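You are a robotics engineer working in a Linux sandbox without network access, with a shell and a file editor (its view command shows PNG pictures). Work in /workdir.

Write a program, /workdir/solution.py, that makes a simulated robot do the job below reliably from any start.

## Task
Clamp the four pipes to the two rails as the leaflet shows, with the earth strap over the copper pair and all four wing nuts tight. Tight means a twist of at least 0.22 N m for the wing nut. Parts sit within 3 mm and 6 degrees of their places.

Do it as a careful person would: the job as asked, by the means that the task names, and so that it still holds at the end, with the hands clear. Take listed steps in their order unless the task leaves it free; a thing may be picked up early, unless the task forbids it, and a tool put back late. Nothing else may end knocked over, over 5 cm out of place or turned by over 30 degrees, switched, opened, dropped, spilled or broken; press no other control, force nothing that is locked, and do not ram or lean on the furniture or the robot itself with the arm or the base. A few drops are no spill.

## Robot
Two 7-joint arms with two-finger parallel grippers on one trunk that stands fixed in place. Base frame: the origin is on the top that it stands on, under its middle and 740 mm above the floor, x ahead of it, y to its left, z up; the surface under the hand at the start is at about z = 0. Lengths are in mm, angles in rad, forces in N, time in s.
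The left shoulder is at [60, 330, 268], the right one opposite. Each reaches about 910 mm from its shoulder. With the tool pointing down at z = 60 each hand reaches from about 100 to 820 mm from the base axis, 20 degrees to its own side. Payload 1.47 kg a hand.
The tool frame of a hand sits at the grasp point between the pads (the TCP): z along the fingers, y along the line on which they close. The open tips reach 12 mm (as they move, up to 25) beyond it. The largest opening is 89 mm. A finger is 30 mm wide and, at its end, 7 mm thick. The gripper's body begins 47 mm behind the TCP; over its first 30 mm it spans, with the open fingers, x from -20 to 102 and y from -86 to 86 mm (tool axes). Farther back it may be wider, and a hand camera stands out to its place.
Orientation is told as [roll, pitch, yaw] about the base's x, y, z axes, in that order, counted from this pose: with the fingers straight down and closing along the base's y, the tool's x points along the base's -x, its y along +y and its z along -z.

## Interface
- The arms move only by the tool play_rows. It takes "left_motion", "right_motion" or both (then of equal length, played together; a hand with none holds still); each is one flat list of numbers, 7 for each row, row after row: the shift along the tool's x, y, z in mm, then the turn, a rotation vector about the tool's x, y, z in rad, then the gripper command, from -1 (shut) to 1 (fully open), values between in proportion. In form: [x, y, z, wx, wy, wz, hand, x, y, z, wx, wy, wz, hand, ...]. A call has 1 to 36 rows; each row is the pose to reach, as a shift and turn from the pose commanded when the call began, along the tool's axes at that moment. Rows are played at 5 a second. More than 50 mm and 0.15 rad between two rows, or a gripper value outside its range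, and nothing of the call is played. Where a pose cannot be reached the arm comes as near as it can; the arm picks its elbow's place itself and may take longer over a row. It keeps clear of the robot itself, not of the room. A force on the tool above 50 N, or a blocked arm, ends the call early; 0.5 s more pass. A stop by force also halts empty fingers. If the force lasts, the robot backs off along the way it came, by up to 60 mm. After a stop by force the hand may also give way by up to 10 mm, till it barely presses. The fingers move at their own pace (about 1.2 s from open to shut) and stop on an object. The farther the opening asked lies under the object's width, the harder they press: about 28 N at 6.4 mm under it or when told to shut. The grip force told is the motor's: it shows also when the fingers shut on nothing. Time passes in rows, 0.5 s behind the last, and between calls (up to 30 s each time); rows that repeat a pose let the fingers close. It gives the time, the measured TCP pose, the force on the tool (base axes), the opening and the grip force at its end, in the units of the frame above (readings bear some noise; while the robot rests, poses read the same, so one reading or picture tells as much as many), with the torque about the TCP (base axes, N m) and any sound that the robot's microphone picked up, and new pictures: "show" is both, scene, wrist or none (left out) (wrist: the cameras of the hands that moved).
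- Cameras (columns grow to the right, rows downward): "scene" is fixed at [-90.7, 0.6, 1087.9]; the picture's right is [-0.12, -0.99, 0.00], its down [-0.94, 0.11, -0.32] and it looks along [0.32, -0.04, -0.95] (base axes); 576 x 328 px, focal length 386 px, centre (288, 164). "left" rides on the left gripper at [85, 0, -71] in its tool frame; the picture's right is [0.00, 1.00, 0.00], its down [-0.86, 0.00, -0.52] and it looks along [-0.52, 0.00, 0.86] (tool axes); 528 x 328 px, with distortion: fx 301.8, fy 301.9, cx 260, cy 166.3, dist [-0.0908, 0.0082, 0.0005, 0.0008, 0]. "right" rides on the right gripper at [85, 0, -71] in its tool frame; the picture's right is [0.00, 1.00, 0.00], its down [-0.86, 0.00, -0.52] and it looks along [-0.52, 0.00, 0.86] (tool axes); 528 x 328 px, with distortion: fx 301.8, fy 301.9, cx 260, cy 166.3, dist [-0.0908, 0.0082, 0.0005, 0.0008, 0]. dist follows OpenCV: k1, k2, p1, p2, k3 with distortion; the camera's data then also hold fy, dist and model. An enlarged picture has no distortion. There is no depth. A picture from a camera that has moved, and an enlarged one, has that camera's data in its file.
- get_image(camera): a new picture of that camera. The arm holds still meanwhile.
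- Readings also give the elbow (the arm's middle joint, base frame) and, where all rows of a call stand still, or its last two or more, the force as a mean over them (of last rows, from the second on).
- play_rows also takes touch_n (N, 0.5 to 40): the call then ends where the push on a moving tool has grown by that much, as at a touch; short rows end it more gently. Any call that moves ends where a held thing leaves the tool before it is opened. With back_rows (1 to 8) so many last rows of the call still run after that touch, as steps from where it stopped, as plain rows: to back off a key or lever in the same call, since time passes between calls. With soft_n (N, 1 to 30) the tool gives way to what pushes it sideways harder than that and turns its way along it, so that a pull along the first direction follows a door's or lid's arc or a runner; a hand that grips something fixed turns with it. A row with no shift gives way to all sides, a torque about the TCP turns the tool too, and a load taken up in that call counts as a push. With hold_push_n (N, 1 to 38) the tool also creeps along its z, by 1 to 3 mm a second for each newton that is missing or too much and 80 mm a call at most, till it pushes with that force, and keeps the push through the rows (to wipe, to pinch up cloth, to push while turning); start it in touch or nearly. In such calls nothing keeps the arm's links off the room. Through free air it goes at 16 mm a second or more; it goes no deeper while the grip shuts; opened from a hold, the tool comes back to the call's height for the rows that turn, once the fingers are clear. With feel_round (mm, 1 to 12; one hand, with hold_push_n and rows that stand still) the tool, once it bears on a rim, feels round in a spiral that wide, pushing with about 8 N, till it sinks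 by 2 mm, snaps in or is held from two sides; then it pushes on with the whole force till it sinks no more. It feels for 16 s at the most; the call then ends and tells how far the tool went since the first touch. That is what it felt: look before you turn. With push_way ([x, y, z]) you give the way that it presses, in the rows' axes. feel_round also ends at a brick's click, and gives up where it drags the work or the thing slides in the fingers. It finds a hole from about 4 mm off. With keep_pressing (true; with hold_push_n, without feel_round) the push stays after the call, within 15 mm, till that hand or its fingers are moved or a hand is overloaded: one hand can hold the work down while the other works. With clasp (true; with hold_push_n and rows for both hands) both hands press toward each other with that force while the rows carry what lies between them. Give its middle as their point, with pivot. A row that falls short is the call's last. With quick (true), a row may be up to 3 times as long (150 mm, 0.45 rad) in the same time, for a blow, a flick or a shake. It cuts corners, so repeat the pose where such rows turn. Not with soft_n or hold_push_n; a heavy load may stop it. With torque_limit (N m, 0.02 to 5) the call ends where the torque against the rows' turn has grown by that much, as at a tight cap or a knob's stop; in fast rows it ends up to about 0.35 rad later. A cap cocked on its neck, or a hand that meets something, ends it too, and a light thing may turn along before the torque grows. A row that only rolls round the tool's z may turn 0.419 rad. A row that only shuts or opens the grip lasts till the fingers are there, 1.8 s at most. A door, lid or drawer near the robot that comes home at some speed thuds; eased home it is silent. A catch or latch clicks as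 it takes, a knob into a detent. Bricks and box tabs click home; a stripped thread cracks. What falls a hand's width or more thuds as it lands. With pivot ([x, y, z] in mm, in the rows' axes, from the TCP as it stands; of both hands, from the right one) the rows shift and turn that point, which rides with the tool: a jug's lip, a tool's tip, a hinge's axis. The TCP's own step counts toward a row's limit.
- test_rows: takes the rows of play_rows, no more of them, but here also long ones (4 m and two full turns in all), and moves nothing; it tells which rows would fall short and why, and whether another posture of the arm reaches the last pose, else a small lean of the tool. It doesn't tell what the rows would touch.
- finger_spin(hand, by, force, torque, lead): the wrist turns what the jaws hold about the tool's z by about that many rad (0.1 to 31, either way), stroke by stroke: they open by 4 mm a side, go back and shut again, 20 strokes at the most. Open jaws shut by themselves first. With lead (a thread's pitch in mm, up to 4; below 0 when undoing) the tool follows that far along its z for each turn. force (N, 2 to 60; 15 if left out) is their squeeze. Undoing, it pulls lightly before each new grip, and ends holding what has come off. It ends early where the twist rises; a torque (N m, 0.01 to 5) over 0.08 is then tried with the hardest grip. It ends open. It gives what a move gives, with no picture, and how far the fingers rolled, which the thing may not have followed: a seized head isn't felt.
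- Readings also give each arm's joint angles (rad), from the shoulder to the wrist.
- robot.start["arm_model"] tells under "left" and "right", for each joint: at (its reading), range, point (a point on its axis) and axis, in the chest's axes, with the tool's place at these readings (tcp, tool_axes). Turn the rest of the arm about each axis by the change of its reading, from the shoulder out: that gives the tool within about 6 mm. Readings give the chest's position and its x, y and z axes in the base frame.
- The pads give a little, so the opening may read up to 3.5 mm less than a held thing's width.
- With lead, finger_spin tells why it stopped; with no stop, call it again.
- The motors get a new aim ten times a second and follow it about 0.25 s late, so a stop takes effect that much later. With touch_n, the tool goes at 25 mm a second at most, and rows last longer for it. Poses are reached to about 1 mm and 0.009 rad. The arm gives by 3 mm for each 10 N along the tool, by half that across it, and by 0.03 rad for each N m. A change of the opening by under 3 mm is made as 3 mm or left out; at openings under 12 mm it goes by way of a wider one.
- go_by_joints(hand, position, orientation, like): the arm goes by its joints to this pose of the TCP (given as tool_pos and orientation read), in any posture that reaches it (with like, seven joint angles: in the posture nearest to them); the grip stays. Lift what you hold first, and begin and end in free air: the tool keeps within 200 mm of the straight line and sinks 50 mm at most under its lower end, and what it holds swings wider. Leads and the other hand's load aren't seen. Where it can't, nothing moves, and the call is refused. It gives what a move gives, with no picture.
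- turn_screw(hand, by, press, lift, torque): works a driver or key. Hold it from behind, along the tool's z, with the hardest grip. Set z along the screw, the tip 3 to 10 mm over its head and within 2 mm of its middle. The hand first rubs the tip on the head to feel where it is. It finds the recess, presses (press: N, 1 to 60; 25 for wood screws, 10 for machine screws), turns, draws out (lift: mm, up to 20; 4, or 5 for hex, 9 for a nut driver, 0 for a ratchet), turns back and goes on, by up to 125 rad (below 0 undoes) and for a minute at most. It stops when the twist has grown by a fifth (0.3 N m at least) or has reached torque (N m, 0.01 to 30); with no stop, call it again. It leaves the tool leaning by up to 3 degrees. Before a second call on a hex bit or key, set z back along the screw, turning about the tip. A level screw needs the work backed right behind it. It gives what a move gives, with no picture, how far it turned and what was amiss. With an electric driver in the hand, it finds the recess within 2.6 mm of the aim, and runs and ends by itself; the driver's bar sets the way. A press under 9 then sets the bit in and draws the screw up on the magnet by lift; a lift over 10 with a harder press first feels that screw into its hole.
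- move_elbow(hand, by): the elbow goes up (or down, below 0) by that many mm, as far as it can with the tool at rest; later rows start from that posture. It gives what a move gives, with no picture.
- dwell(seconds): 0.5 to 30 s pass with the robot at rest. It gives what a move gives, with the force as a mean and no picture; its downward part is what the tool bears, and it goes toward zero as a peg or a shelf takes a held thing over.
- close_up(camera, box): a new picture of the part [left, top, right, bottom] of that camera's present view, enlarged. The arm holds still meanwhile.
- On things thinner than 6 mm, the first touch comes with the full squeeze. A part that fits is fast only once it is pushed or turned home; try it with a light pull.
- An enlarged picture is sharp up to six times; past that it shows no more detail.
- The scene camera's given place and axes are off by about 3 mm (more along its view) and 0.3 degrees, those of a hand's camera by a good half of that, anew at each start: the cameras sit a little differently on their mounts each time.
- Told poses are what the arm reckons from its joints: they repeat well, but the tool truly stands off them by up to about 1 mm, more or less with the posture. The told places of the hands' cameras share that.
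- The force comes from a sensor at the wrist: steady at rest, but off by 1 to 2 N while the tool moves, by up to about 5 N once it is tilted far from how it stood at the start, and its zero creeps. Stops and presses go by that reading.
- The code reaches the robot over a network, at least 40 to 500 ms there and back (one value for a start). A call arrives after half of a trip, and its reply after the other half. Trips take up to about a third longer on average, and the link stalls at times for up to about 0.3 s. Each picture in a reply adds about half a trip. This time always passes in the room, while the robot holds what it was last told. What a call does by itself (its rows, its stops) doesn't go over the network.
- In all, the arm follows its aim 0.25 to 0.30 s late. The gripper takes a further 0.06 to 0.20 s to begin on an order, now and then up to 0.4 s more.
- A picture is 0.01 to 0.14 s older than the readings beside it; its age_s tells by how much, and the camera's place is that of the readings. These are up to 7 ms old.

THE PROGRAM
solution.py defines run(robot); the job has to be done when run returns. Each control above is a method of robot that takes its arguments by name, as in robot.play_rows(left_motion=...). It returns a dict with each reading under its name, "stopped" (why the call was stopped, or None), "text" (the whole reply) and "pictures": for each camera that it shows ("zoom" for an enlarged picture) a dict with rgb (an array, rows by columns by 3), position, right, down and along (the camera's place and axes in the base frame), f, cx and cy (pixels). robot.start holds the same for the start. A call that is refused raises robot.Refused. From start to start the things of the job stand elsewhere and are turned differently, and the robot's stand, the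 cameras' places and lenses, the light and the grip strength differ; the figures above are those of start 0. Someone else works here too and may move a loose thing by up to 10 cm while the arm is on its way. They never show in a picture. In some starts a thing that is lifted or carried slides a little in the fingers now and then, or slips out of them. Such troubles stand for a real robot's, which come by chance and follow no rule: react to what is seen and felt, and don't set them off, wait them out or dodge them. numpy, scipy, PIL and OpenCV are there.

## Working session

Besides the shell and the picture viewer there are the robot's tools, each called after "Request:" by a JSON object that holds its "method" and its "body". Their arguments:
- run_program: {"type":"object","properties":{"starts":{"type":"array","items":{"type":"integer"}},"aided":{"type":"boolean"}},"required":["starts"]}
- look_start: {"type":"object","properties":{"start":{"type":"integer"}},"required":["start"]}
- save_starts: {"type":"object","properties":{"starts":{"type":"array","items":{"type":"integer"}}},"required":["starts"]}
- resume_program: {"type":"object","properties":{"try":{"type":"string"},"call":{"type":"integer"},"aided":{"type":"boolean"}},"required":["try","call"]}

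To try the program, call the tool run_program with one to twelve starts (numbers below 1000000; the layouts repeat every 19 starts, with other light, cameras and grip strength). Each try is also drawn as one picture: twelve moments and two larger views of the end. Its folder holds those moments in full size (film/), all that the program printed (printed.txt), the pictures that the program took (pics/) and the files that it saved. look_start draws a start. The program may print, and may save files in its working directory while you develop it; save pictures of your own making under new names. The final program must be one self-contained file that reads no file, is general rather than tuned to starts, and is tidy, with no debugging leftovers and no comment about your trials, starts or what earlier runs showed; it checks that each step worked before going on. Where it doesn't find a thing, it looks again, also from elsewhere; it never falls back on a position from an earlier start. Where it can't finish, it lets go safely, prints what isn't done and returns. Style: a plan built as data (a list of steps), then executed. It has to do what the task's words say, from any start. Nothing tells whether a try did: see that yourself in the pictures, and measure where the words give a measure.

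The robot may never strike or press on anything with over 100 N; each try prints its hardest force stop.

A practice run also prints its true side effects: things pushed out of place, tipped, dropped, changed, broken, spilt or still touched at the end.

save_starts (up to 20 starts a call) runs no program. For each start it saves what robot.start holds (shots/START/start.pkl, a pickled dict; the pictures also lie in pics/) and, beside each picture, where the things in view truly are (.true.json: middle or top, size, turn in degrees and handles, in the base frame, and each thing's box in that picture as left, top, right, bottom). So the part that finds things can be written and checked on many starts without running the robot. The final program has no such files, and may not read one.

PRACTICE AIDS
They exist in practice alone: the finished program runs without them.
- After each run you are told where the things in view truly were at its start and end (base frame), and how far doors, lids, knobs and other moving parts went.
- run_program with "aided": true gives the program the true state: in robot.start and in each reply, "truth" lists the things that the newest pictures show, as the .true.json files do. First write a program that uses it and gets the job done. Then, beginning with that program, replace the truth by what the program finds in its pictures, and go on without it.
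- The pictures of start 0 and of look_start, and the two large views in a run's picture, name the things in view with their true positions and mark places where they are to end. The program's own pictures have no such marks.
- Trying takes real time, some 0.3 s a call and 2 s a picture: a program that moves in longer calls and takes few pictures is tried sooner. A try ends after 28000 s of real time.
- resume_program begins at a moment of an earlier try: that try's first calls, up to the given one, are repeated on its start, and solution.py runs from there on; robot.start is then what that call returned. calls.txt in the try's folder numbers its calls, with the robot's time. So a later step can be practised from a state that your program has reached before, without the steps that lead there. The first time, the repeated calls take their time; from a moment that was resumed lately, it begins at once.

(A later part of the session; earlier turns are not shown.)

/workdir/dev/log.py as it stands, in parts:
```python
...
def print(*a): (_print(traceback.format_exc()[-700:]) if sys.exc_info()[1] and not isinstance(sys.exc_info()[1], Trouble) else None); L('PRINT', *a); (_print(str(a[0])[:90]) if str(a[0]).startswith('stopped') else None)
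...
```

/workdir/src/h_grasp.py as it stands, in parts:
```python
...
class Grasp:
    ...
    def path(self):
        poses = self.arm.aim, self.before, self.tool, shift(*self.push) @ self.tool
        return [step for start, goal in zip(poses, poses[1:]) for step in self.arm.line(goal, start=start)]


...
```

Request:
{"method": "run_program", "body": {"starts": [300,301,302,303,304,305,306,307,308,309]}}

```text
start 300: the program ran to its end; ended at 1847 s after 1002 calls; force stops 0; side effects: none; picture: runs/080_start300/film.png
truly, at the start (base frame, mm): small clamp saddle middle [171.0, -565.0, 11.0], turned -75.0 degrees; small clamp top middle [575.0, -762.0, 11.0], turned -63.0 degrees; hot copper pipe middle [340.0, -197.0, 17.0], turned -90.0 degrees; small clamp saddle middle [293.0, -674.0, 11.0], turned 133.0 degrees; small clamp top middle [456.0, -611.0, 11.0], turned -94.0 degrees; cold copper pipe middle [340.0, -147.0, 17.0], turned -90.0 degrees; large clamp saddle middle [53.0, -579.0, 14.0], turned 72.0 degrees; large clamp top middle [112.0, -740.0, 13.0], turned 100.0 degrees; waste pipe middle [340.0, -92.0, 22.0], turned -90.0 degrees; large clamp saddle middle [203.0, -727.0, 14.0], turned -104.0 degrees; large clamp top middle [393.0, -755.0, 13.0], turned 123.0 degrees; waste pipe middle [340.0, -31.0, 22.0], turned -90.0 degrees; earth strap middle [114.0, -96.0, 10.0], turned 87.0 degrees; wing nut middle [150.0, -381.0, 7.0], turned 9.0 degrees; wing nut middle [204.0, -295.0, 7.0], turned -124.0 degrees; wing nut middle [233.0, -389.0, 7.0], turned 22.0 degrees
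truly, at the end (base frame, mm): small clamp saddle middle [405.0, -347.0, 32.0], turned -90.0 degrees; small clamp top middle [406.0, -347.0, 53.0], turned -90.0 degrees; hot copper pipe middle [340.0, -326.0, 43.0], turned -90.0 degrees; small clamp saddle middle [275.0, -347.0, 32.0], turned 90.0 degrees; small clamp top middle [275.0, -347.0, 54.0], turned -90.0 degrees; cold copper pipe middle [340.0, -368.0, 43.0], turned -90.0 degrees; large clamp saddle middle [405.0, -466.0, 35.0], turned 90.0 degrees; large clamp top middle [406.0, -466.0, 61.0], turned 90.0 degrees; waste pipe middle [340.0, -440.0, 48.0], turned -90.0 degrees; large clamp saddle middle [274.0, -466.0, 35.0], turned -90.0 degrees; large clamp top middle [275.0, -466.0, 61.0], turned 90.0 degrees; waste pipe middle [341.0, -492.0, 48.0], turned -90.0 degrees; earth strap middle [340.0, -347.0, 74.0], turned 0.0 degrees; wing nut middle [405.0, -466.0, 84.0], turned -123.0 degrees; wing nut middle [275.0, -466.0, 84.0], turned 84.0 degrees; wing nut middle [275.0, -348.0, 77.0], turned 131.0 degrees
done: small saddle on the near rail
done: small saddle on the far rail
done: large saddle on the near rail
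done: large saddle on the far rail
room beside the plate: the wing nut slipped out of the fingers
done: room beside the plate
done: hot pipe in the left grooves
done: cold pipe in the right grooves
done: waste pipe in the left grooves
done: waste pipe in the right grooves
done: small top on the near rail
done: small top on the far rail
large top on the near rail: the fingers met something on the way to the large top
done: large top on the near rail
large top on the far rail: the large top isn't where it was seen
done: large top on the far rail
done: earth strap over the copper pair
done: wing nut on the near small top
done: wing nut on the near small top tight
done: wing nut on the far small top
done: wing nut on the far small top tight
done: wing nut on the near large top
done: wing nut on the near large top tight
done: wing nut on the far large top
done: wing nut on the far large top tight
done: a last look at the work

start 301: the program ran to its end; ended at 1423 s after 837 calls; force stops 0; side effects: none; picture: runs/080_start301/film.png
truly, at the start (base frame, mm): small clamp saddle middle [183.0, -528.0, 11.0], turned -35.0 degrees; small clamp top middle [528.0, -652.0, 11.0], turned -107.0 degrees; hot copper pipe middle [340.0, -97.0, 17.0], turned -90.0 degrees; small clamp saddle middle [351.0, -621.0, 11.0], turned -119.0 degrees; small clamp top middle [342.0, -523.0, 11.0], turned 72.0 degrees; cold copper pipe middle [340.0, -47.0, 17.0], turned -90.0 degrees; large clamp saddle middle [65.0, -689.0, 14.0], turned 171.0 degrees; large clamp top middle [321.0, -733.0, 13.0], turned -143.0 degrees; waste pipe middle [340.0, 8.0, 22.0], turned -90.0 degrees; large clamp saddle middle [53.0, -540.0, 14.0], turned -118.0 degrees;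 large clamp top middle [466.0, -543.0, 13.0], turned -81.0 degrees; waste pipe middle [340.0, 69.0, 22.0], turned -90.0 degrees; wing nut middle [105.0, -444.0, 7.0], turned 9.0 degrees; wing nut middle [480.0, -283.0, 7.0], turned -156.0 degrees; wing nut middle [483.0, -377.0, 7.0], turned -50.0 degrees; leaflet middle [638.0, -294.0, 133.0], turned -87.0 degrees
truly, at the end (base frame, mm): small clamp saddle middle [405.0, -249.0, 32.0], turned 90.0 degrees; small clamp top middle [406.0, -248.0, 54.0], turned 90.0 degrees; hot copper pipe middle [339.0, -228.0, 43.0], turned -90.0 degrees; small clamp saddle middle [276.0, -249.0, 32.0], turned 90.0 degrees; small clamp top middle [275.0, -249.0, 53.0], turned -90.0 degrees; cold copper pipe middle [341.0, -270.0, 43.0], turned -90.0 degrees; large clamp saddle middle [275.0, -367.0, 35.0], turned 90.0 degrees; large clamp top middle [276.0, -367.0, 61.0], turned -90.0 degrees; waste pipe middle [341.0, -341.0, 48.0], turned -90.0 degrees; large clamp saddle middle [405.0, -367.0, 35.0], turned -90.0 degrees; large clamp top middle [406.0, -367.0, 61.0], turned -90.0 degrees; waste pipe middle [341.0, -393.0, 48.0], turned -90.0 degrees; earth strap middle [339.0, -249.0, 74.0], turned -180.0 degrees; wing nut middle [405.0, -366.0, 84.0], turned -103.0 degrees; wing nut middle [275.0, -248.0, 77.0], turned 10.0 degrees; wing nut middle [275.0, -366.0, 84.0], turned -64.0 degrees
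done: small saddle on the near rail
done: small saddle on the far rail
done: large saddle on the near rail
done: large saddle on the far rail
done: room beside the plate
done: hot pipe in the left grooves
done: cold pipe in the right grooves
done: waste pipe in the left grooves
done: waste pipe in the right grooves
done: small top on the near rail
done: small top on the far rail
done: large top on the near rail
done: large top on the far rail
done: earth strap over the copper pair
done: wing nut on the near small top
done: wing nut on the near small top tight
done: wing nut on the far small top
done: wing nut on the far small top tight
done: wing nut on the near large top
done: wing nut on the near large top tight
done: wing nut on the far large top
done: wing nut on the far large top tight
done: a last look at the work

start 302: the program ran to its end; ended at 1507 s after 938 calls; force stops 0; side effects: none; picture: runs/080_start302/film.png
truly, at the start (base frame, mm): small clamp saddle middle [453.0, -598.0, 11.0], turned 4.0 degrees; small clamp top middle [465.0, -743.0, 11.0], turned -166.0 degrees; hot copper pipe middle [340.0, -197.0, 17.0], turned -90.0 degrees; small clamp saddle middle [226.0, -641.0, 11.0], turned -19.0 degrees; small clamp top middle [311.0, -684.0, 11.0], turned -106.0 degrees; cold copper pipe middle [340.0, -147.0, 17.0], turned -90.0 degrees; large clamp saddle middle [57.0, -519.0, 14.0], turned -43.0 degrees; large clamp top middle [158.0, -835.0, 13.0], turned -68.0 degrees; waste pipe middle [340.0, -92.0, 22.0], turned -90.0 degrees; large clamp saddle middle [329.0, -795.0, 14.0], turned 110.0 degrees; large clamp top middle [426.0, -888.0, 13.0], turned -26.0 degrees; waste pipe middle [340.0, -31.0,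 22.0], turned -90.0 degrees; earth strap middle [175.0, -62.0, 10.0], turned -74.0 degrees; wing nut middle [229.0, -515.0, 7.0], turned 55.0 degrees; wing nut middle [79.0, -739.0, 7.0], turned -66.0 degrees; wing nut middle [144.0, -229.0, 7.0], turned 176.0 degrees
truly, at the end (base frame, mm): small clamp saddle middle [406.0, -348.0, 32.0], turned -90.0 degrees; small clamp top middle [406.0, -347.0, 54.0], turned 90.0 degrees; hot copper pipe middle [340.0, -327.0, 43.0], turned -90.0 degrees; small clamp saddle middle [275.0, -348.0, 32.0], turned 90.0 degrees; small clamp top middle [275.0, -348.0, 53.0], turned -90.0 degrees; cold copper pipe middle [341.0, -369.0, 43.0], turned -90.0 degrees; large clamp saddle middle [406.0, -466.0, 35.0], turned 90.0 degrees; large clamp top middle [276.0, -466.0, 61.0], turned -90.0 degrees; waste pipe middle [341.0, -440.0, 48.0], turned -90.0 degrees; large clamp saddle middle [275.0, -466.0, 35.0], turned 90.0 degrees; large clamp top middle [405.0, -467.0, 61.0], turned -90.0 degrees; waste pipe middle [341.0, -492.0, 48.0], turned -90.0 degrees; earth strap middle [340.0, -348.0, 74.0], turned -179.0 degrees; wing nut middle [405.0, -348.0, 77.0], turned -88.0 degrees; wing nut middle [275.0, -348.0, 77.0], turned -159.0 degrees; wing nut middle [275.0, -466.0, 84.0], turned -94.0 degrees
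done: small saddle on the near rail
done: small saddle on the far rail
done: large saddle on the near rail
done: large saddle on the far rail
room beside the plate: the wing nut slipped out of the fingers
done: room beside the plate
done: hot pipe in the left grooves
done: cold pipe in the right grooves
done: waste pipe in the left grooves
done: waste pipe in the right grooves
done: small top on the near rail
done: small top on the far rail
done: large top on the near rail
done: large top on the far rail
done: earth strap over the copper pair
done: wing nut on the near small top
done: wing nut on the near small top tight
wing nut on the far small top: the wing nut slipped out of the fingers
done: wing nut on the far small top
done: wing nut on the far small top tight
wing nut on the near large top: the wing nut slipped out of the fingers
done: wing nut on the near large top
done: wing nut on the near large top tight
wing nut on the far large top: the wing nut slipped out of the fingers
done: wing nut on the far large top
done: wing nut on the far large top tight
done: a last look at the work

start 303: the program ran to its end; ended at 1605 s after 928 calls; force stops 0; side effects: none; picture: runs/080_start303/film.png
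truly, at the start (base frame, mm): small clamp saddle middle [80.0, -181.0, 11.0], turned -139.0 degrees; small clamp top middle [367.0, -466.0, 11.0], turned 119.0 degrees; hot copper pipe middle [340.0, 3.0, 17.0], turned -90.0 degrees; small clamp saddle middle [212.0, -173.0, 11.0], turned 66.0 degrees; small clamp top middle [483.0, -655.0, 11.0], turned -87.0 degrees; cold copper pipe middle [340.0, 53.0, 17.0], turned -90.0 degrees; large clamp saddle middle [273.0, -531.0, 14.0], turned 104.0 degrees; large clamp top middle [522.0, -549.0, 13.0], turned 97.0 degrees; waste pipe middle [340.0, 108.0, 22.0], turned -90.0 degrees; large clamp saddle middle [226.0, -406.0, 14.0], turned -45.0 degrees; large clamp top middle [365.0, -604.0, 13.0], turned 153.0 degrees; waste pipe middle [340.0, 169.0, 22.0], turned -90.0 degrees; earth strap middle [74.0, 149.0, 10.0], turned 106.0 degrees; wing nut middle [267.0, -44.0, 7.0], turned 169.0 degrees; wing nut middle [36.0, -464.0, 7.0], turned 143.0 degrees; wing nut middle [118.0, -446.0, 7.0], turned -132.0 degrees
truly, at the end (base frame, mm): small clamp saddle middle [406.0, -148.0, 32.0], turned 90.0 degrees; small clamp top middle [405.0, -148.0, 54.0], turned -90.0 degrees; hot copper pipe middle [341.0, -127.0, 43.0], turned -90.0 degrees; small clamp saddle middle [275.0, -148.0, 32.0], turned 90.0 degrees; small clamp top middle [275.0, -148.0, 53.0], turned 90.0 degrees; cold copper pipe middle [341.0, -169.0, 43.0], turned -90.0 degrees; large clamp saddle middle [275.0, -266.0, 35.0], turned -90.0 degrees; large clamp top middle [406.0, -266.0, 61.0], turned -90.0 degrees; waste pipe middle [341.0, -240.0, 48.0], turned -90.0 degrees; large clamp saddle middle [406.0, -266.0, 35.0], turned 90.0 degrees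; large clamp top middle [276.0, -266.0, 61.0], turned -90.0 degrees; waste pipe middle [341.0, -292.0, 48.0], turned -90.0 degrees; earth strap middle [341.0, -149.0, 74.0], turned -180.0 degrees; wing nut middle [275.0, -148.0, 77.0], turned 169.0 degrees; wing nut middle [405.0, -148.0, 77.0], turned 120.0 degrees; wing nut middle [275.0, -266.0, 84.0], turned 87.0 degrees
done: small saddle on the near rail
done: small saddle on the far rail
done: large saddle on the near rail
large saddle on the far rail: the fingers shut on 0 mm instead of 30 mm
large saddle on the far rail: the large saddle isn't where it was seen
done: large saddle on the far rail
done: room beside the plate
done: hot pipe in the left grooves
done: cold pipe in the right grooves
done: waste pipe in the left grooves
done: waste pipe in the right grooves
done: small top on the near rail
done: small top on the far rail
done: large top on the near rail
done: large top on the far rail
done: earth strap over the copper pair
done: wing nut on the near small top
done: wing nut on the near small top tight
done: wing nut on the far small top
done: wing nut on the far small top tight
done: wing nut on the near large top
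done: wing nut on the near large top tight
done: wing nut on the far large top
done: wing nut on the far large top tight
done: a last look at the work

start 304: the program ran to its end; ended at 1860 s after 989 calls; force stops 0; side effects: none; picture: runs/080_start304/film.png
truly, at the start (base frame, mm): small clamp top middle [332.0, -246.0, 11.0], turned 52.0 degrees; hot copper pipe middle [340.0, 203.0, 17.0], turned -90.0 degrees; small clamp saddle middle [230.0, -254.0, 11.0], turned 99.0 degrees; cold copper pipe middle [340.0, 253.0, 17.0], turned -90.0 degrees; large clamp saddle middle [177.0, -467.0, 14.0], turned 122.0 degrees; large clamp top middle [375.0, -441.0, 13.0], turned -74.0 degrees; waste pipe middle [340.0, 308.0, 22.0], turned -90.0 degrees; large clamp saddle middle [248.0, -373.0, 14.0], turned -88.0 degrees; large clamp top middle [442.0, -229.0, 13.0], turned 57.0 degrees; waste pipe middle [340.0, 369.0, 22.0], turned -90.0 degrees; earth strap middle [180.0, 234.0, 10.0], turned -71.0 degrees; wing nut middle [421.0, 158.0, 7.0], turned -168.0 degrees; wing nut middle [451.0, 27.0, 7.0], turned 34.0 degrees; leaflet middle [630.0, 4.0, 133.0], turned -80.0 degrees; rail plug middle [390.0, -737.0, 23.0], turned -90.0 degrees
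truly, at the end (base frame, mm): small clamp saddle middle [275.0, 53.0, 32.0], turned -90.0 degrees; small clamp top middle [274.0, 52.0, 54.0], turned 90.0 degrees; hot copper pipe middle [340.0, 73.0, 43.0], turned -90.0 degrees; small clamp saddle middle [405.0, 52.0, 32.0], turned 90.0 degrees; small clamp top middle [405.0, 52.0, 53.0], turned 90.0 degrees; cold copper pipe middle [340.0, 31.0, 43.0], turned -90.0 degrees; large clamp saddle middle [275.0, -65.0, 35.0], turned -90.0 degrees; large clamp top middle [275.0, -65.0, 61.0], turned 90.0 degrees; waste pipe middle [341.0, -39.0, 48.0], turned -90.0 degrees; large clamp saddle middle [406.0, -65.0, 35.0], turned 90.0 degrees; large clamp top middle [405.0, -65.0, 61.0], turned 90.0 degrees; waste pipe middle [341.0, -91.0, 48.0], turned -90.0 degrees; earth strap middle [340.0, 53.0, 74.0], turned 1.0 degrees; wing nut middle [405.0, 52.0, 77.0], turned -8.0 degrees; wing nut middle [275.0, -66.0, 84.0], turned -94.0 degrees; wing nut middle [275.0, 52.0, 77.0], turned -39.0 degrees
done: small saddle on the near rail
done: small saddle on the far rail
done: large saddle on the near rail
done: large saddle on the far rail
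done: room beside the plate
done: hot pipe in the left grooves
done: cold pipe in the right grooves
done: waste pipe in the left grooves
done: waste pipe in the right grooves
done: small top on the near rail
small top on the far rail: the fingers shut on 0 mm instead of 30 mm
small top on the far rail: the small top isn't where it was seen
done: small top on the far rail
done: large top on the near rail
done: large top on the far rail
done: earth strap over the copper pair
done: wing nut on the near small top
done: wing nut on the near small top tight
done: wing nut on the far small top
done: wing nut on the far small top tight
done: wing nut on the near large top
done: wing nut on the near large top tight
done: wing nut on the far large top
done: wing nut on the far large top tight
done: a last look at the work

start 305: the program ran to its end; ended at 1578 s after 991 calls; force stops 0; side effects: none; picture: runs/080_start305/film.png
truly, at the start (base frame, mm): small clamp saddle middle [116.0, 172.0, 11.0], turned 14.0 degrees; small clamp top middle [116.0, 45.0, 11.0], turned 92.0 degrees; hot copper pipe middle [340.0, 403.0, 17.0], turned -90.0 degrees; small clamp saddle middle [86.0, -111.0, 11.0], turned 77.0 degrees; small clamp top middle [469.0, -119.0, 11.0], turned 47.0 degrees; cold copper pipe middle [340.0, 453.0, 17.0], turned -90.0 degrees; large clamp saddle middle [383.0, -41.0, 14.0], turned 112.0 degrees; large clamp top middle [564.0, -143.0, 13.0], turned -96.0 degrees; waste pipe middle [340.0, 508.0, 22.0], turned -90.0 degrees; large clamp saddle middle [452.0, -278.0, 14.0], turned 135.0 degrees; large clamp top middle [253.0, -107.0, 13.0], turned 117.0 degrees; waste pipe middle [340.0, 569.0, 22.0], turned -90.0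 degrees; wing nut middle [185.0, 103.0, 7.0], turned -147.0 degrees; wing nut middle [139.0, 249.0, 7.0], turned -74.0 degrees; leaflet middle [633.0, 221.0, 133.0], turned -80.0 degrees
truly, at the end (base frame, mm): small clamp saddle middle [405.0, 252.0, 32.0], turned 90.0 degrees; small clamp top middle [275.0, 253.0, 54.0], turned 90.0 degrees; hot copper pipe middle [341.0, 274.0, 43.0], turned -90.0 degrees; small clamp saddle middle [275.0, 253.0, 32.0], turned 90.0 degrees; small clamp top middle [405.0, 252.0, 53.0], turned 90.0 degrees; cold copper pipe middle [340.0, 232.0, 43.0], turned -90.0 degrees; large clamp saddle middle [275.0, 134.0, 35.0], turned 90.0 degrees; large clamp top middle [275.0, 134.0, 61.0], turned -91.0 degrees; waste pipe middle [341.0, 108.0, 48.0], turned -90.0 degrees; large clamp saddle middle [405.0, 134.0, 35.0], turned -90.0 degrees; large clamp top middle [405.0, 133.0, 61.0], turned 90.0 degrees; waste pipe middle [341.0, 160.0, 48.0], turned -90.0 degrees; earth strap middle [341.0, 253.0, 74.0], turned 0.0 degrees; wing nut middle [405.0, 252.0, 77.0], turned 16.0 degrees; wing nut middle [405.0, 134.0, 84.0], turned 46.0 degrees; wing nut middle [275.0, 252.0, 77.0], turned -91.0 degrees
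done: small saddle on the near rail
done: small saddle on the far rail
done: large saddle on the near rail
done: large saddle on the far rail
done: room beside the plate
done: hot pipe in the left grooves
done: cold pipe in the right grooves
done: waste pipe in the left grooves
done: waste pipe in the right grooves
done: small top on the near rail
done: small top on the far rail
done: large top on the near rail
done: large top on the far rail
done: earth strap over the copper pair
done: wing nut on the near small top
done: wing nut on the near small top tight
done: wing nut on the far small top
done: wing nut on the far small top tight
wing nut on the near large top: the wing nut slipped out of the fingers
done: wing nut on the near large top
done: wing nut on the near large top tight
done: wing nut on the far large top
done: wing nut on the far large top tight
done: a last look at the work

start 306: the program ran to its end; ended at 1532 s after 848 calls; force stops 0; side effects: none; picture: runs/080_start306/film.png
truly, at the start (base frame, mm): small clamp saddle middle [153.0, 9.0, 11.0], turned 77.0 degrees; small clamp top middle [540.0, -45.0, 11.0], turned -38.0 degrees; hot copper pipe middle [340.0, 403.0, 17.0], turned -90.0 degrees; small clamp saddle middle [219.0, -183.0, 11.0], turned -22.0 degrees; small clamp top middle [286.0, -32.0, 11.0], turned 51.0 degrees; cold copper pipe middle [340.0, 453.0, 17.0], turned -90.0 degrees; large clamp saddle middle [441.0, -56.0, 14.0], turned 108.0 degrees; large clamp top middle [610.0, -132.0, 13.0], turned -8.0 degrees; waste pipe middle [340.0, 508.0, 22.0], turned -90.0 degrees; large clamp saddle middle [309.0, -302.0, 14.0], turned -31.0 degrees; large clamp top middle [426.0, -242.0,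 13.0], turned 120.0 degrees; waste pipe middle [340.0, 569.0, 22.0], turned -90.0 degrees; earth strap middle [141.0, 485.0, 10.0], turned -66.0 degrees; wing nut middle [170.0, 112.0, 7.0], turned 152.0 degrees; wing nut middle [109.0, 167.0, 7.0], turned 28.0 degrees; wing nut middle [191.0, 257.0, 7.0], turned -173.0 degrees
truly, at the end (base frame, mm): small clamp saddle middle [404.0, 251.0, 32.0], turned 90.0 degrees; small clamp top middle [404.0, 251.0, 54.0], turned -90.0 degrees; hot copper pipe middle [340.0, 272.0, 43.0], turned -90.0 degrees; small clamp saddle middle [275.0, 252.0, 32.0], turned -90.0 degrees; small clamp top middle [274.0, 251.0, 54.0], turned 90.0 degrees; cold copper pipe middle [340.0, 230.0, 43.0], turned -90.0 degrees; large clamp saddle middle [276.0, 133.0, 35.0], turned 90.0 degrees; large clamp top middle [406.0, 134.0, 61.0], turned 90.0 degrees; waste pipe middle [341.0, 160.0, 48.0], turned -90.0 degrees; large clamp saddle middle [405.0, 134.0, 35.0], turned 90.0 degrees; large clamp top middle [276.0, 133.0, 61.0], turned -90.0 degrees; waste pipe middle [340.0, 108.0, 48.0], turned -90.0 degrees; earth strap middle [341.0, 252.0, 74.0], turned -180.0 degrees; wing nut middle [405.0, 252.0, 77.0], turned -43.0 degrees; wing nut middle [405.0, 134.0, 84.0], turned 46.0 degrees; wing nut middle [275.0, 252.0, 77.0], turned -58.0 degrees
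done: small saddle on the near rail
small saddle on the far rail: the fingers shut on 0 mm instead of 30 mm
small saddle on the far rail: the small saddle isn't where it was seen
done: small saddle on the far rail
done: large saddle on the near rail
done: large saddle on the far rail
done: room beside the plate
done: hot pipe in the left grooves
done: cold pipe in the right grooves
done: waste pipe in the left grooves
done: waste pipe in the right grooves
done: small top on the near rail
done: small top on the far rail
done: large top on the near rail
done: large top on the far rail
done: earth strap over the copper pair
done: wing nut on the near small top
done: wing nut on the near small top tight
done: wing nut on the far small top
done: wing nut on the far small top tight
done: wing nut on the near large top
done: wing nut on the near large top tight
done: wing nut on the far large top
done: wing nut on the far large top tight
done: a last look at the work

start 307: the program ran to its end; ended at 1427 s after 890 calls; force stops 0; side effects: none; picture: runs/080_start307/film.png
truly, at the start (base frame, mm): small clamp saddle middle [361.0, -427.0, 11.0], turned -91.0 degrees; small clamp top middle [106.0, -33.0, 11.0], turned 27.0 degrees; hot copper pipe middle [340.0, 203.0, 17.0], turned -90.0 degrees; small clamp saddle middle [178.0, -170.0, 11.0], turned -100.0 degrees; small clamp top middle [474.0, -243.0, 11.0], turned -82.0 degrees; cold copper pipe middle [340.0, 253.0, 17.0], turned -90.0 degrees; large clamp saddle middle [208.0, -319.0, 14.0], turned 15.0 degrees; large clamp top middle [543.0, -322.0, 13.0], turned -77.0 degrees; waste pipe middle [340.0, 308.0, 22.0], turned -90.0 degrees; large clamp saddle middle [179.0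, -456.0, 14.0], turned 165.0 degrees; large clamp top middle [439.0, -400.0, 13.0], turned 132.0 degrees; waste pipe middle [340.0, 369.0, 22.0], turned -90.0 degrees; earth strap middle [72.0, 144.0, 10.0], turned -104.0 degrees; wing nut middle [309.0, 151.0, 7.0], turned -65.0 degrees; wing nut middle [444.0, 159.0, 7.0], turned 16.0 degrees; wing nut middle [199.0, -78.0, 7.0], turned -53.0 degrees
truly, at the end (base frame, mm): small clamp saddle middle [275.0, 52.0, 32.0], turned 90.0 degrees; small clamp top middle [275.0, 52.0, 53.0], turned 90.0 degrees; hot copper pipe middle [340.0, 73.0, 43.0], turned -90.0 degrees; small clamp saddle middle [405.0, 52.0, 32.0], turned -90.0 degrees; small clamp top middle [406.0, 52.0, 54.0], turned -90.0 degrees; cold copper pipe middle [341.0, 31.0, 43.0], turned -90.0 degrees; large clamp saddle middle [405.0, -66.0, 35.0], turned -90.0 degrees; large clamp top middle [276.0, -66.0, 61.0], turned 90.0 degrees; waste pipe middle [340.0, -40.0, 48.0], turned -90.0 degrees; large clamp saddle middle [275.0, -66.0, 35.0], turned -90.0 degrees; large clamp top middle [406.0, -66.0, 61.0], turned -90.0 degrees; waste pipe middle [340.0, -92.0, 48.0], turned -90.0 degrees; earth strap middle [340.0, 51.0, 74.0], turned -180.0 degrees; wing nut middle [405.0, -66.0, 84.0], turned -105.0 degrees; wing nut middle [275.0, -66.0, 84.0], turned -97.0 degrees; wing nut middle [275.0, 52.0, 77.0], turned 172.0 degrees
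done: small saddle on the near rail
done: small saddle on the far rail
done: large saddle on the near rail
done: large saddle on the far rail
done: room beside the plate
done: hot pipe in the left grooves
done: cold pipe in the right grooves
done: waste pipe in the left grooves
done: waste pipe in the right grooves
done: small top on the near rail
done: small top on the far rail
done: large top on the near rail
done: large top on the far rail
done: earth strap over the copper pair
done: wing nut on the near small top
done: wing nut on the near small top tight
done: wing nut on the far small top
done: wing nut on the far small top tight
done: wing nut on the near large top
done: wing nut on the near large top tight
done: wing nut on the far large top
done: wing nut on the far large top tight
done: a last look at the work

start 308: the program ran to its end; ended at 1610 s after 899 calls; force stops 0; side effects: none; picture: runs/080_start308/film.png
truly, at the start (base frame, mm): small clamp saddle middle [86.0, 109.0, 11.0], turned 176.0 degrees; small clamp top middle [244.0, -19.0, 11.0], turned 97.0 degrees; hot copper pipe middle [340.0, 403.0, 17.0], turned -90.0 degrees; small clamp top middle [186.0, -203.0, 11.0], turned -86.0 degrees; cold copper pipe middle [340.0, 453.0, 17.0], turned -90.0 degrees; large clamp saddle middle [140.0, -26.0, 14.0], turned -99.0 degrees; large clamp top middle [403.0, -200.0, 13.0], turned -85.0 degrees; waste pipe middle [340.0, 508.0, 22.0], turned -90.0 degrees; large clamp saddle middle [334.0, -250.0, 14.0], turned -114.0 degrees; large clamp top middle [527.0, -92.0, 13.0], turned -22.0 degrees; waste pipe middle [340.0, 569.0, 22.0], turned -90.0 degrees; earth strap middle [99.0, 559.0, 10.0], turned -8.0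 degrees; wing nut middle [189.0, 449.0, 7.0], turned -67.0 degrees; wing nut middle [468.0, 254.0, 7.0], turned 159.0 degrees; wing nut middle [76.0, 222.0, 7.0], turned 93.0 degrees; leaflet middle [643.0, 188.0, 133.0], turned -86.0 degrees
truly, at the end (base frame, mm): small clamp saddle middle [275.0, 252.0, 32.0], turned 90.0 degrees; small clamp top middle [274.0, 252.0, 54.0], turned 90.0 degrees; hot copper pipe middle [341.0, 273.0, 43.0], turned -90.0 degrees; small clamp saddle middle [405.0, 252.0, 32.0], turned -90.0 degrees; small clamp top middle [404.0, 252.0, 53.0], turned -90.0 degrees; cold copper pipe middle [340.0, 231.0, 43.0], turned -90.0 degrees; large clamp saddle middle [405.0, 135.0, 35.0], turned -90.0 degrees; large clamp top middle [275.0, 134.0, 61.0], turned -90.0 degrees; waste pipe middle [341.0, 108.0, 48.0], turned -90.0 degrees; large clamp top middle [405.0, 135.0, 61.0], turned 90.0 degrees; waste pipe middle [341.0, 160.0, 48.0], turned -90.0 degrees; earth strap middle [339.0, 253.0, 74.0], turned 0.0 degrees; wing nut middle [405.0, 252.0, 77.0], turned -151.0 degrees; wing nut middle [275.0, 134.0, 84.0], turned 86.0 degrees; wing nut middle [275.0, 252.0, 77.0], turned 128.0 degrees; wing nut middle [405.0, 134.0, 84.0], turned -135.0 degrees
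done: small saddle on the near rail
done: small saddle on the far rail
done: large saddle on the near rail
done: large saddle on the far rail
done: room beside the plate
done: hot pipe in the left grooves
done: cold pipe in the right grooves
done: waste pipe in the left grooves
done: waste pipe in the right grooves
done: small top on the near rail
done: small top on the far rail
done: large top on the near rail
done: large top on the far rail
done: earth strap over the copper pair
done: wing nut on the near small top
done: wing nut on the near small top tight
done: wing nut on the far small top
done: wing nut on the far small top tight
done: wing nut on the near large top
done: wing nut on the near large top tight
done: wing nut on the far large top
done: wing nut on the far large top tight
done: a last look at the work

start 309: the program ran to its end; ended at 1723 s after 979 calls; force stops 0; side effects: none; picture: runs/080_start309/film.png
truly, at the start (base frame, mm): small clamp saddle middle [94.0, 88.0, 11.0], turned 179.0 degrees; small clamp top middle [143.0, -33.0, 11.0], turned -49.0 degrees; hot copper pipe middle [340.0, 303.0, 17.0], turned -90.0 degrees; small clamp saddle middle [238.0, -129.0, 11.0], turned -36.0 degrees; small clamp top middle [614.0, -203.0, 11.0], turned -65.0 degrees; cold copper pipe middle [340.0, 353.0, 17.0], turned -90.0 degrees; large clamp saddle middle [103.0, -153.0, 14.0], turned -60.0 degrees; large clamp top middle [380.0, -107.0, 13.0], turned 170.0 degrees; waste pipe middle [340.0, 408.0, 22.0], turned -90.0 degrees; large clamp saddle middle [251.0, -381.0, 14.0], turned -97.0 degrees; large clamp top middle [407.0, -324.0, 13.0], turned 108.0 degrees; waste pipe middle [340.0, 469.0, 22.0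], turned -90.0 degrees; earth strap middle [150.0, 248.0, 10.0], turned -4.0 degrees; wing nut middle [82.0, 415.0, 7.0], turned 35.0 degrees; wing nut middle [35.0, 176.0, 7.0], turned -54.0 degrees; wing nut middle [447.0, 4.0, 7.0], turned -2.0 degrees
truly, at the end (base frame, mm): small clamp saddle middle [405.0, 153.0, 32.0], turned -90.0 degrees; small clamp top middle [275.0, 153.0, 54.0], turned -90.0 degrees; hot copper pipe middle [341.0, 174.0, 43.0], turned -90.0 degrees; small clamp saddle middle [275.0, 153.0, 32.0], turned 90.0 degrees; small clamp top middle [404.0, 153.0, 54.0], turned 90.0 degrees; cold copper pipe middle [340.0, 132.0, 43.0], turned -90.0 degrees; large clamp saddle middle [275.0, 35.0, 35.0], turned -90.0 degrees; large clamp top middle [275.0, 35.0, 61.0], turned -90.0 degrees; waste pipe middle [341.0, 9.0, 48.0], turned -90.0 degrees; large clamp saddle middle [405.0, 35.0, 35.0], turned 90.0 degrees; large clamp top middle [405.0, 35.0, 61.0], turned -90.0 degrees; waste pipe middle [341.0, 61.0, 48.0], turned -90.0 degrees; earth strap middle [339.0, 152.0, 74.0], turned 180.0 degrees; wing nut middle [405.0, 34.0, 84.0], turned 29.0 degrees; wing nut middle [275.0, 34.0, 84.0], turned 69.0 degrees; wing nut middle [275.0, 152.0, 77.0], turned 125.0 degrees
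done: small saddle on the near rail
done: small saddle on the far rail
done: large saddle on the near rail
done: large saddle on the far rail
done: room beside the plate
done: hot pipe in the left grooves
done: cold pipe in the right grooves
done: waste pipe in the left grooves
done: waste pipe in the right grooves
done: small top on the near rail
done: small top on the far rail
done: large top on the near rail
done: large top on the far rail
done: earth strap over the copper pair
done: wing nut on the near small top
done: wing nut on the near small top tight
done: wing nut on the far small top
done: wing nut on the far small top tight
done: wing nut on the near large top
done: wing nut on the near large top tight
done: wing nut on the far large top
done: wing nut on the far large top tight
done: a last look at the work
```

```bash
cd /workdir; cp solution.py tmp/final_080.py; ls runs/080_start300/film; python3 -c "
from PIL import Image
print(Image.open('runs/080_start300/film.png').size)
import glob
for f in sorted(glob.glob('runs/080_start300/film/*'))[-3:]: print(f, Image.open(f).size if f.endswith('png') else '')"; ls runs/080_start300/pics | tail -4
```

```text
00_0s.png
01_49s.png
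02_113s.png
03_179s.png
04_274s.png
05_423s.png
06_650s.png
07_801s.png
08_991s.png
09_1222s.png
10_1509s.png
11_1847s.png
(1280, 1000)
runs/080_start300/film/09_1222s.png (640, 400)
runs/080_start300/film/10_1509s.png (640, 400)
runs/080_start300/film/11_1847s.png (640, 400)
980_zoom.json
980_zoom.png
994_zoom.json
994_zoom.png
```

```bash
cd /workdir; cat > tmp/ends.py <<'EOF'
import glob,sys,os,cv2,numpy as np
ims=[]
for r in sorted(glob.glob(f'/workdir/runs/{sys.argv[1]}_*')):
    f=max(glob.glob(r+'/pics/*_zoom.png'),key=lambda f:int(os.path.basename(f).split('_')[0]))
    im=cv2.resize(cv2.imread(f),(480,298)); cv2.putText(im,r[-3:],(5,22),0,.7,(0,255,255),2); ims.append(im)
while len(ims)%4: ims.append(ims[0]*0)
cv2.imwrite('/workdir/tmp/a.png',np.vstack([np.hstack(ims[i:i+4]) for i in range(0,len(ims),4)]))
EOF
python3 tmp/ends.py 080
```

```text
(no output)
```

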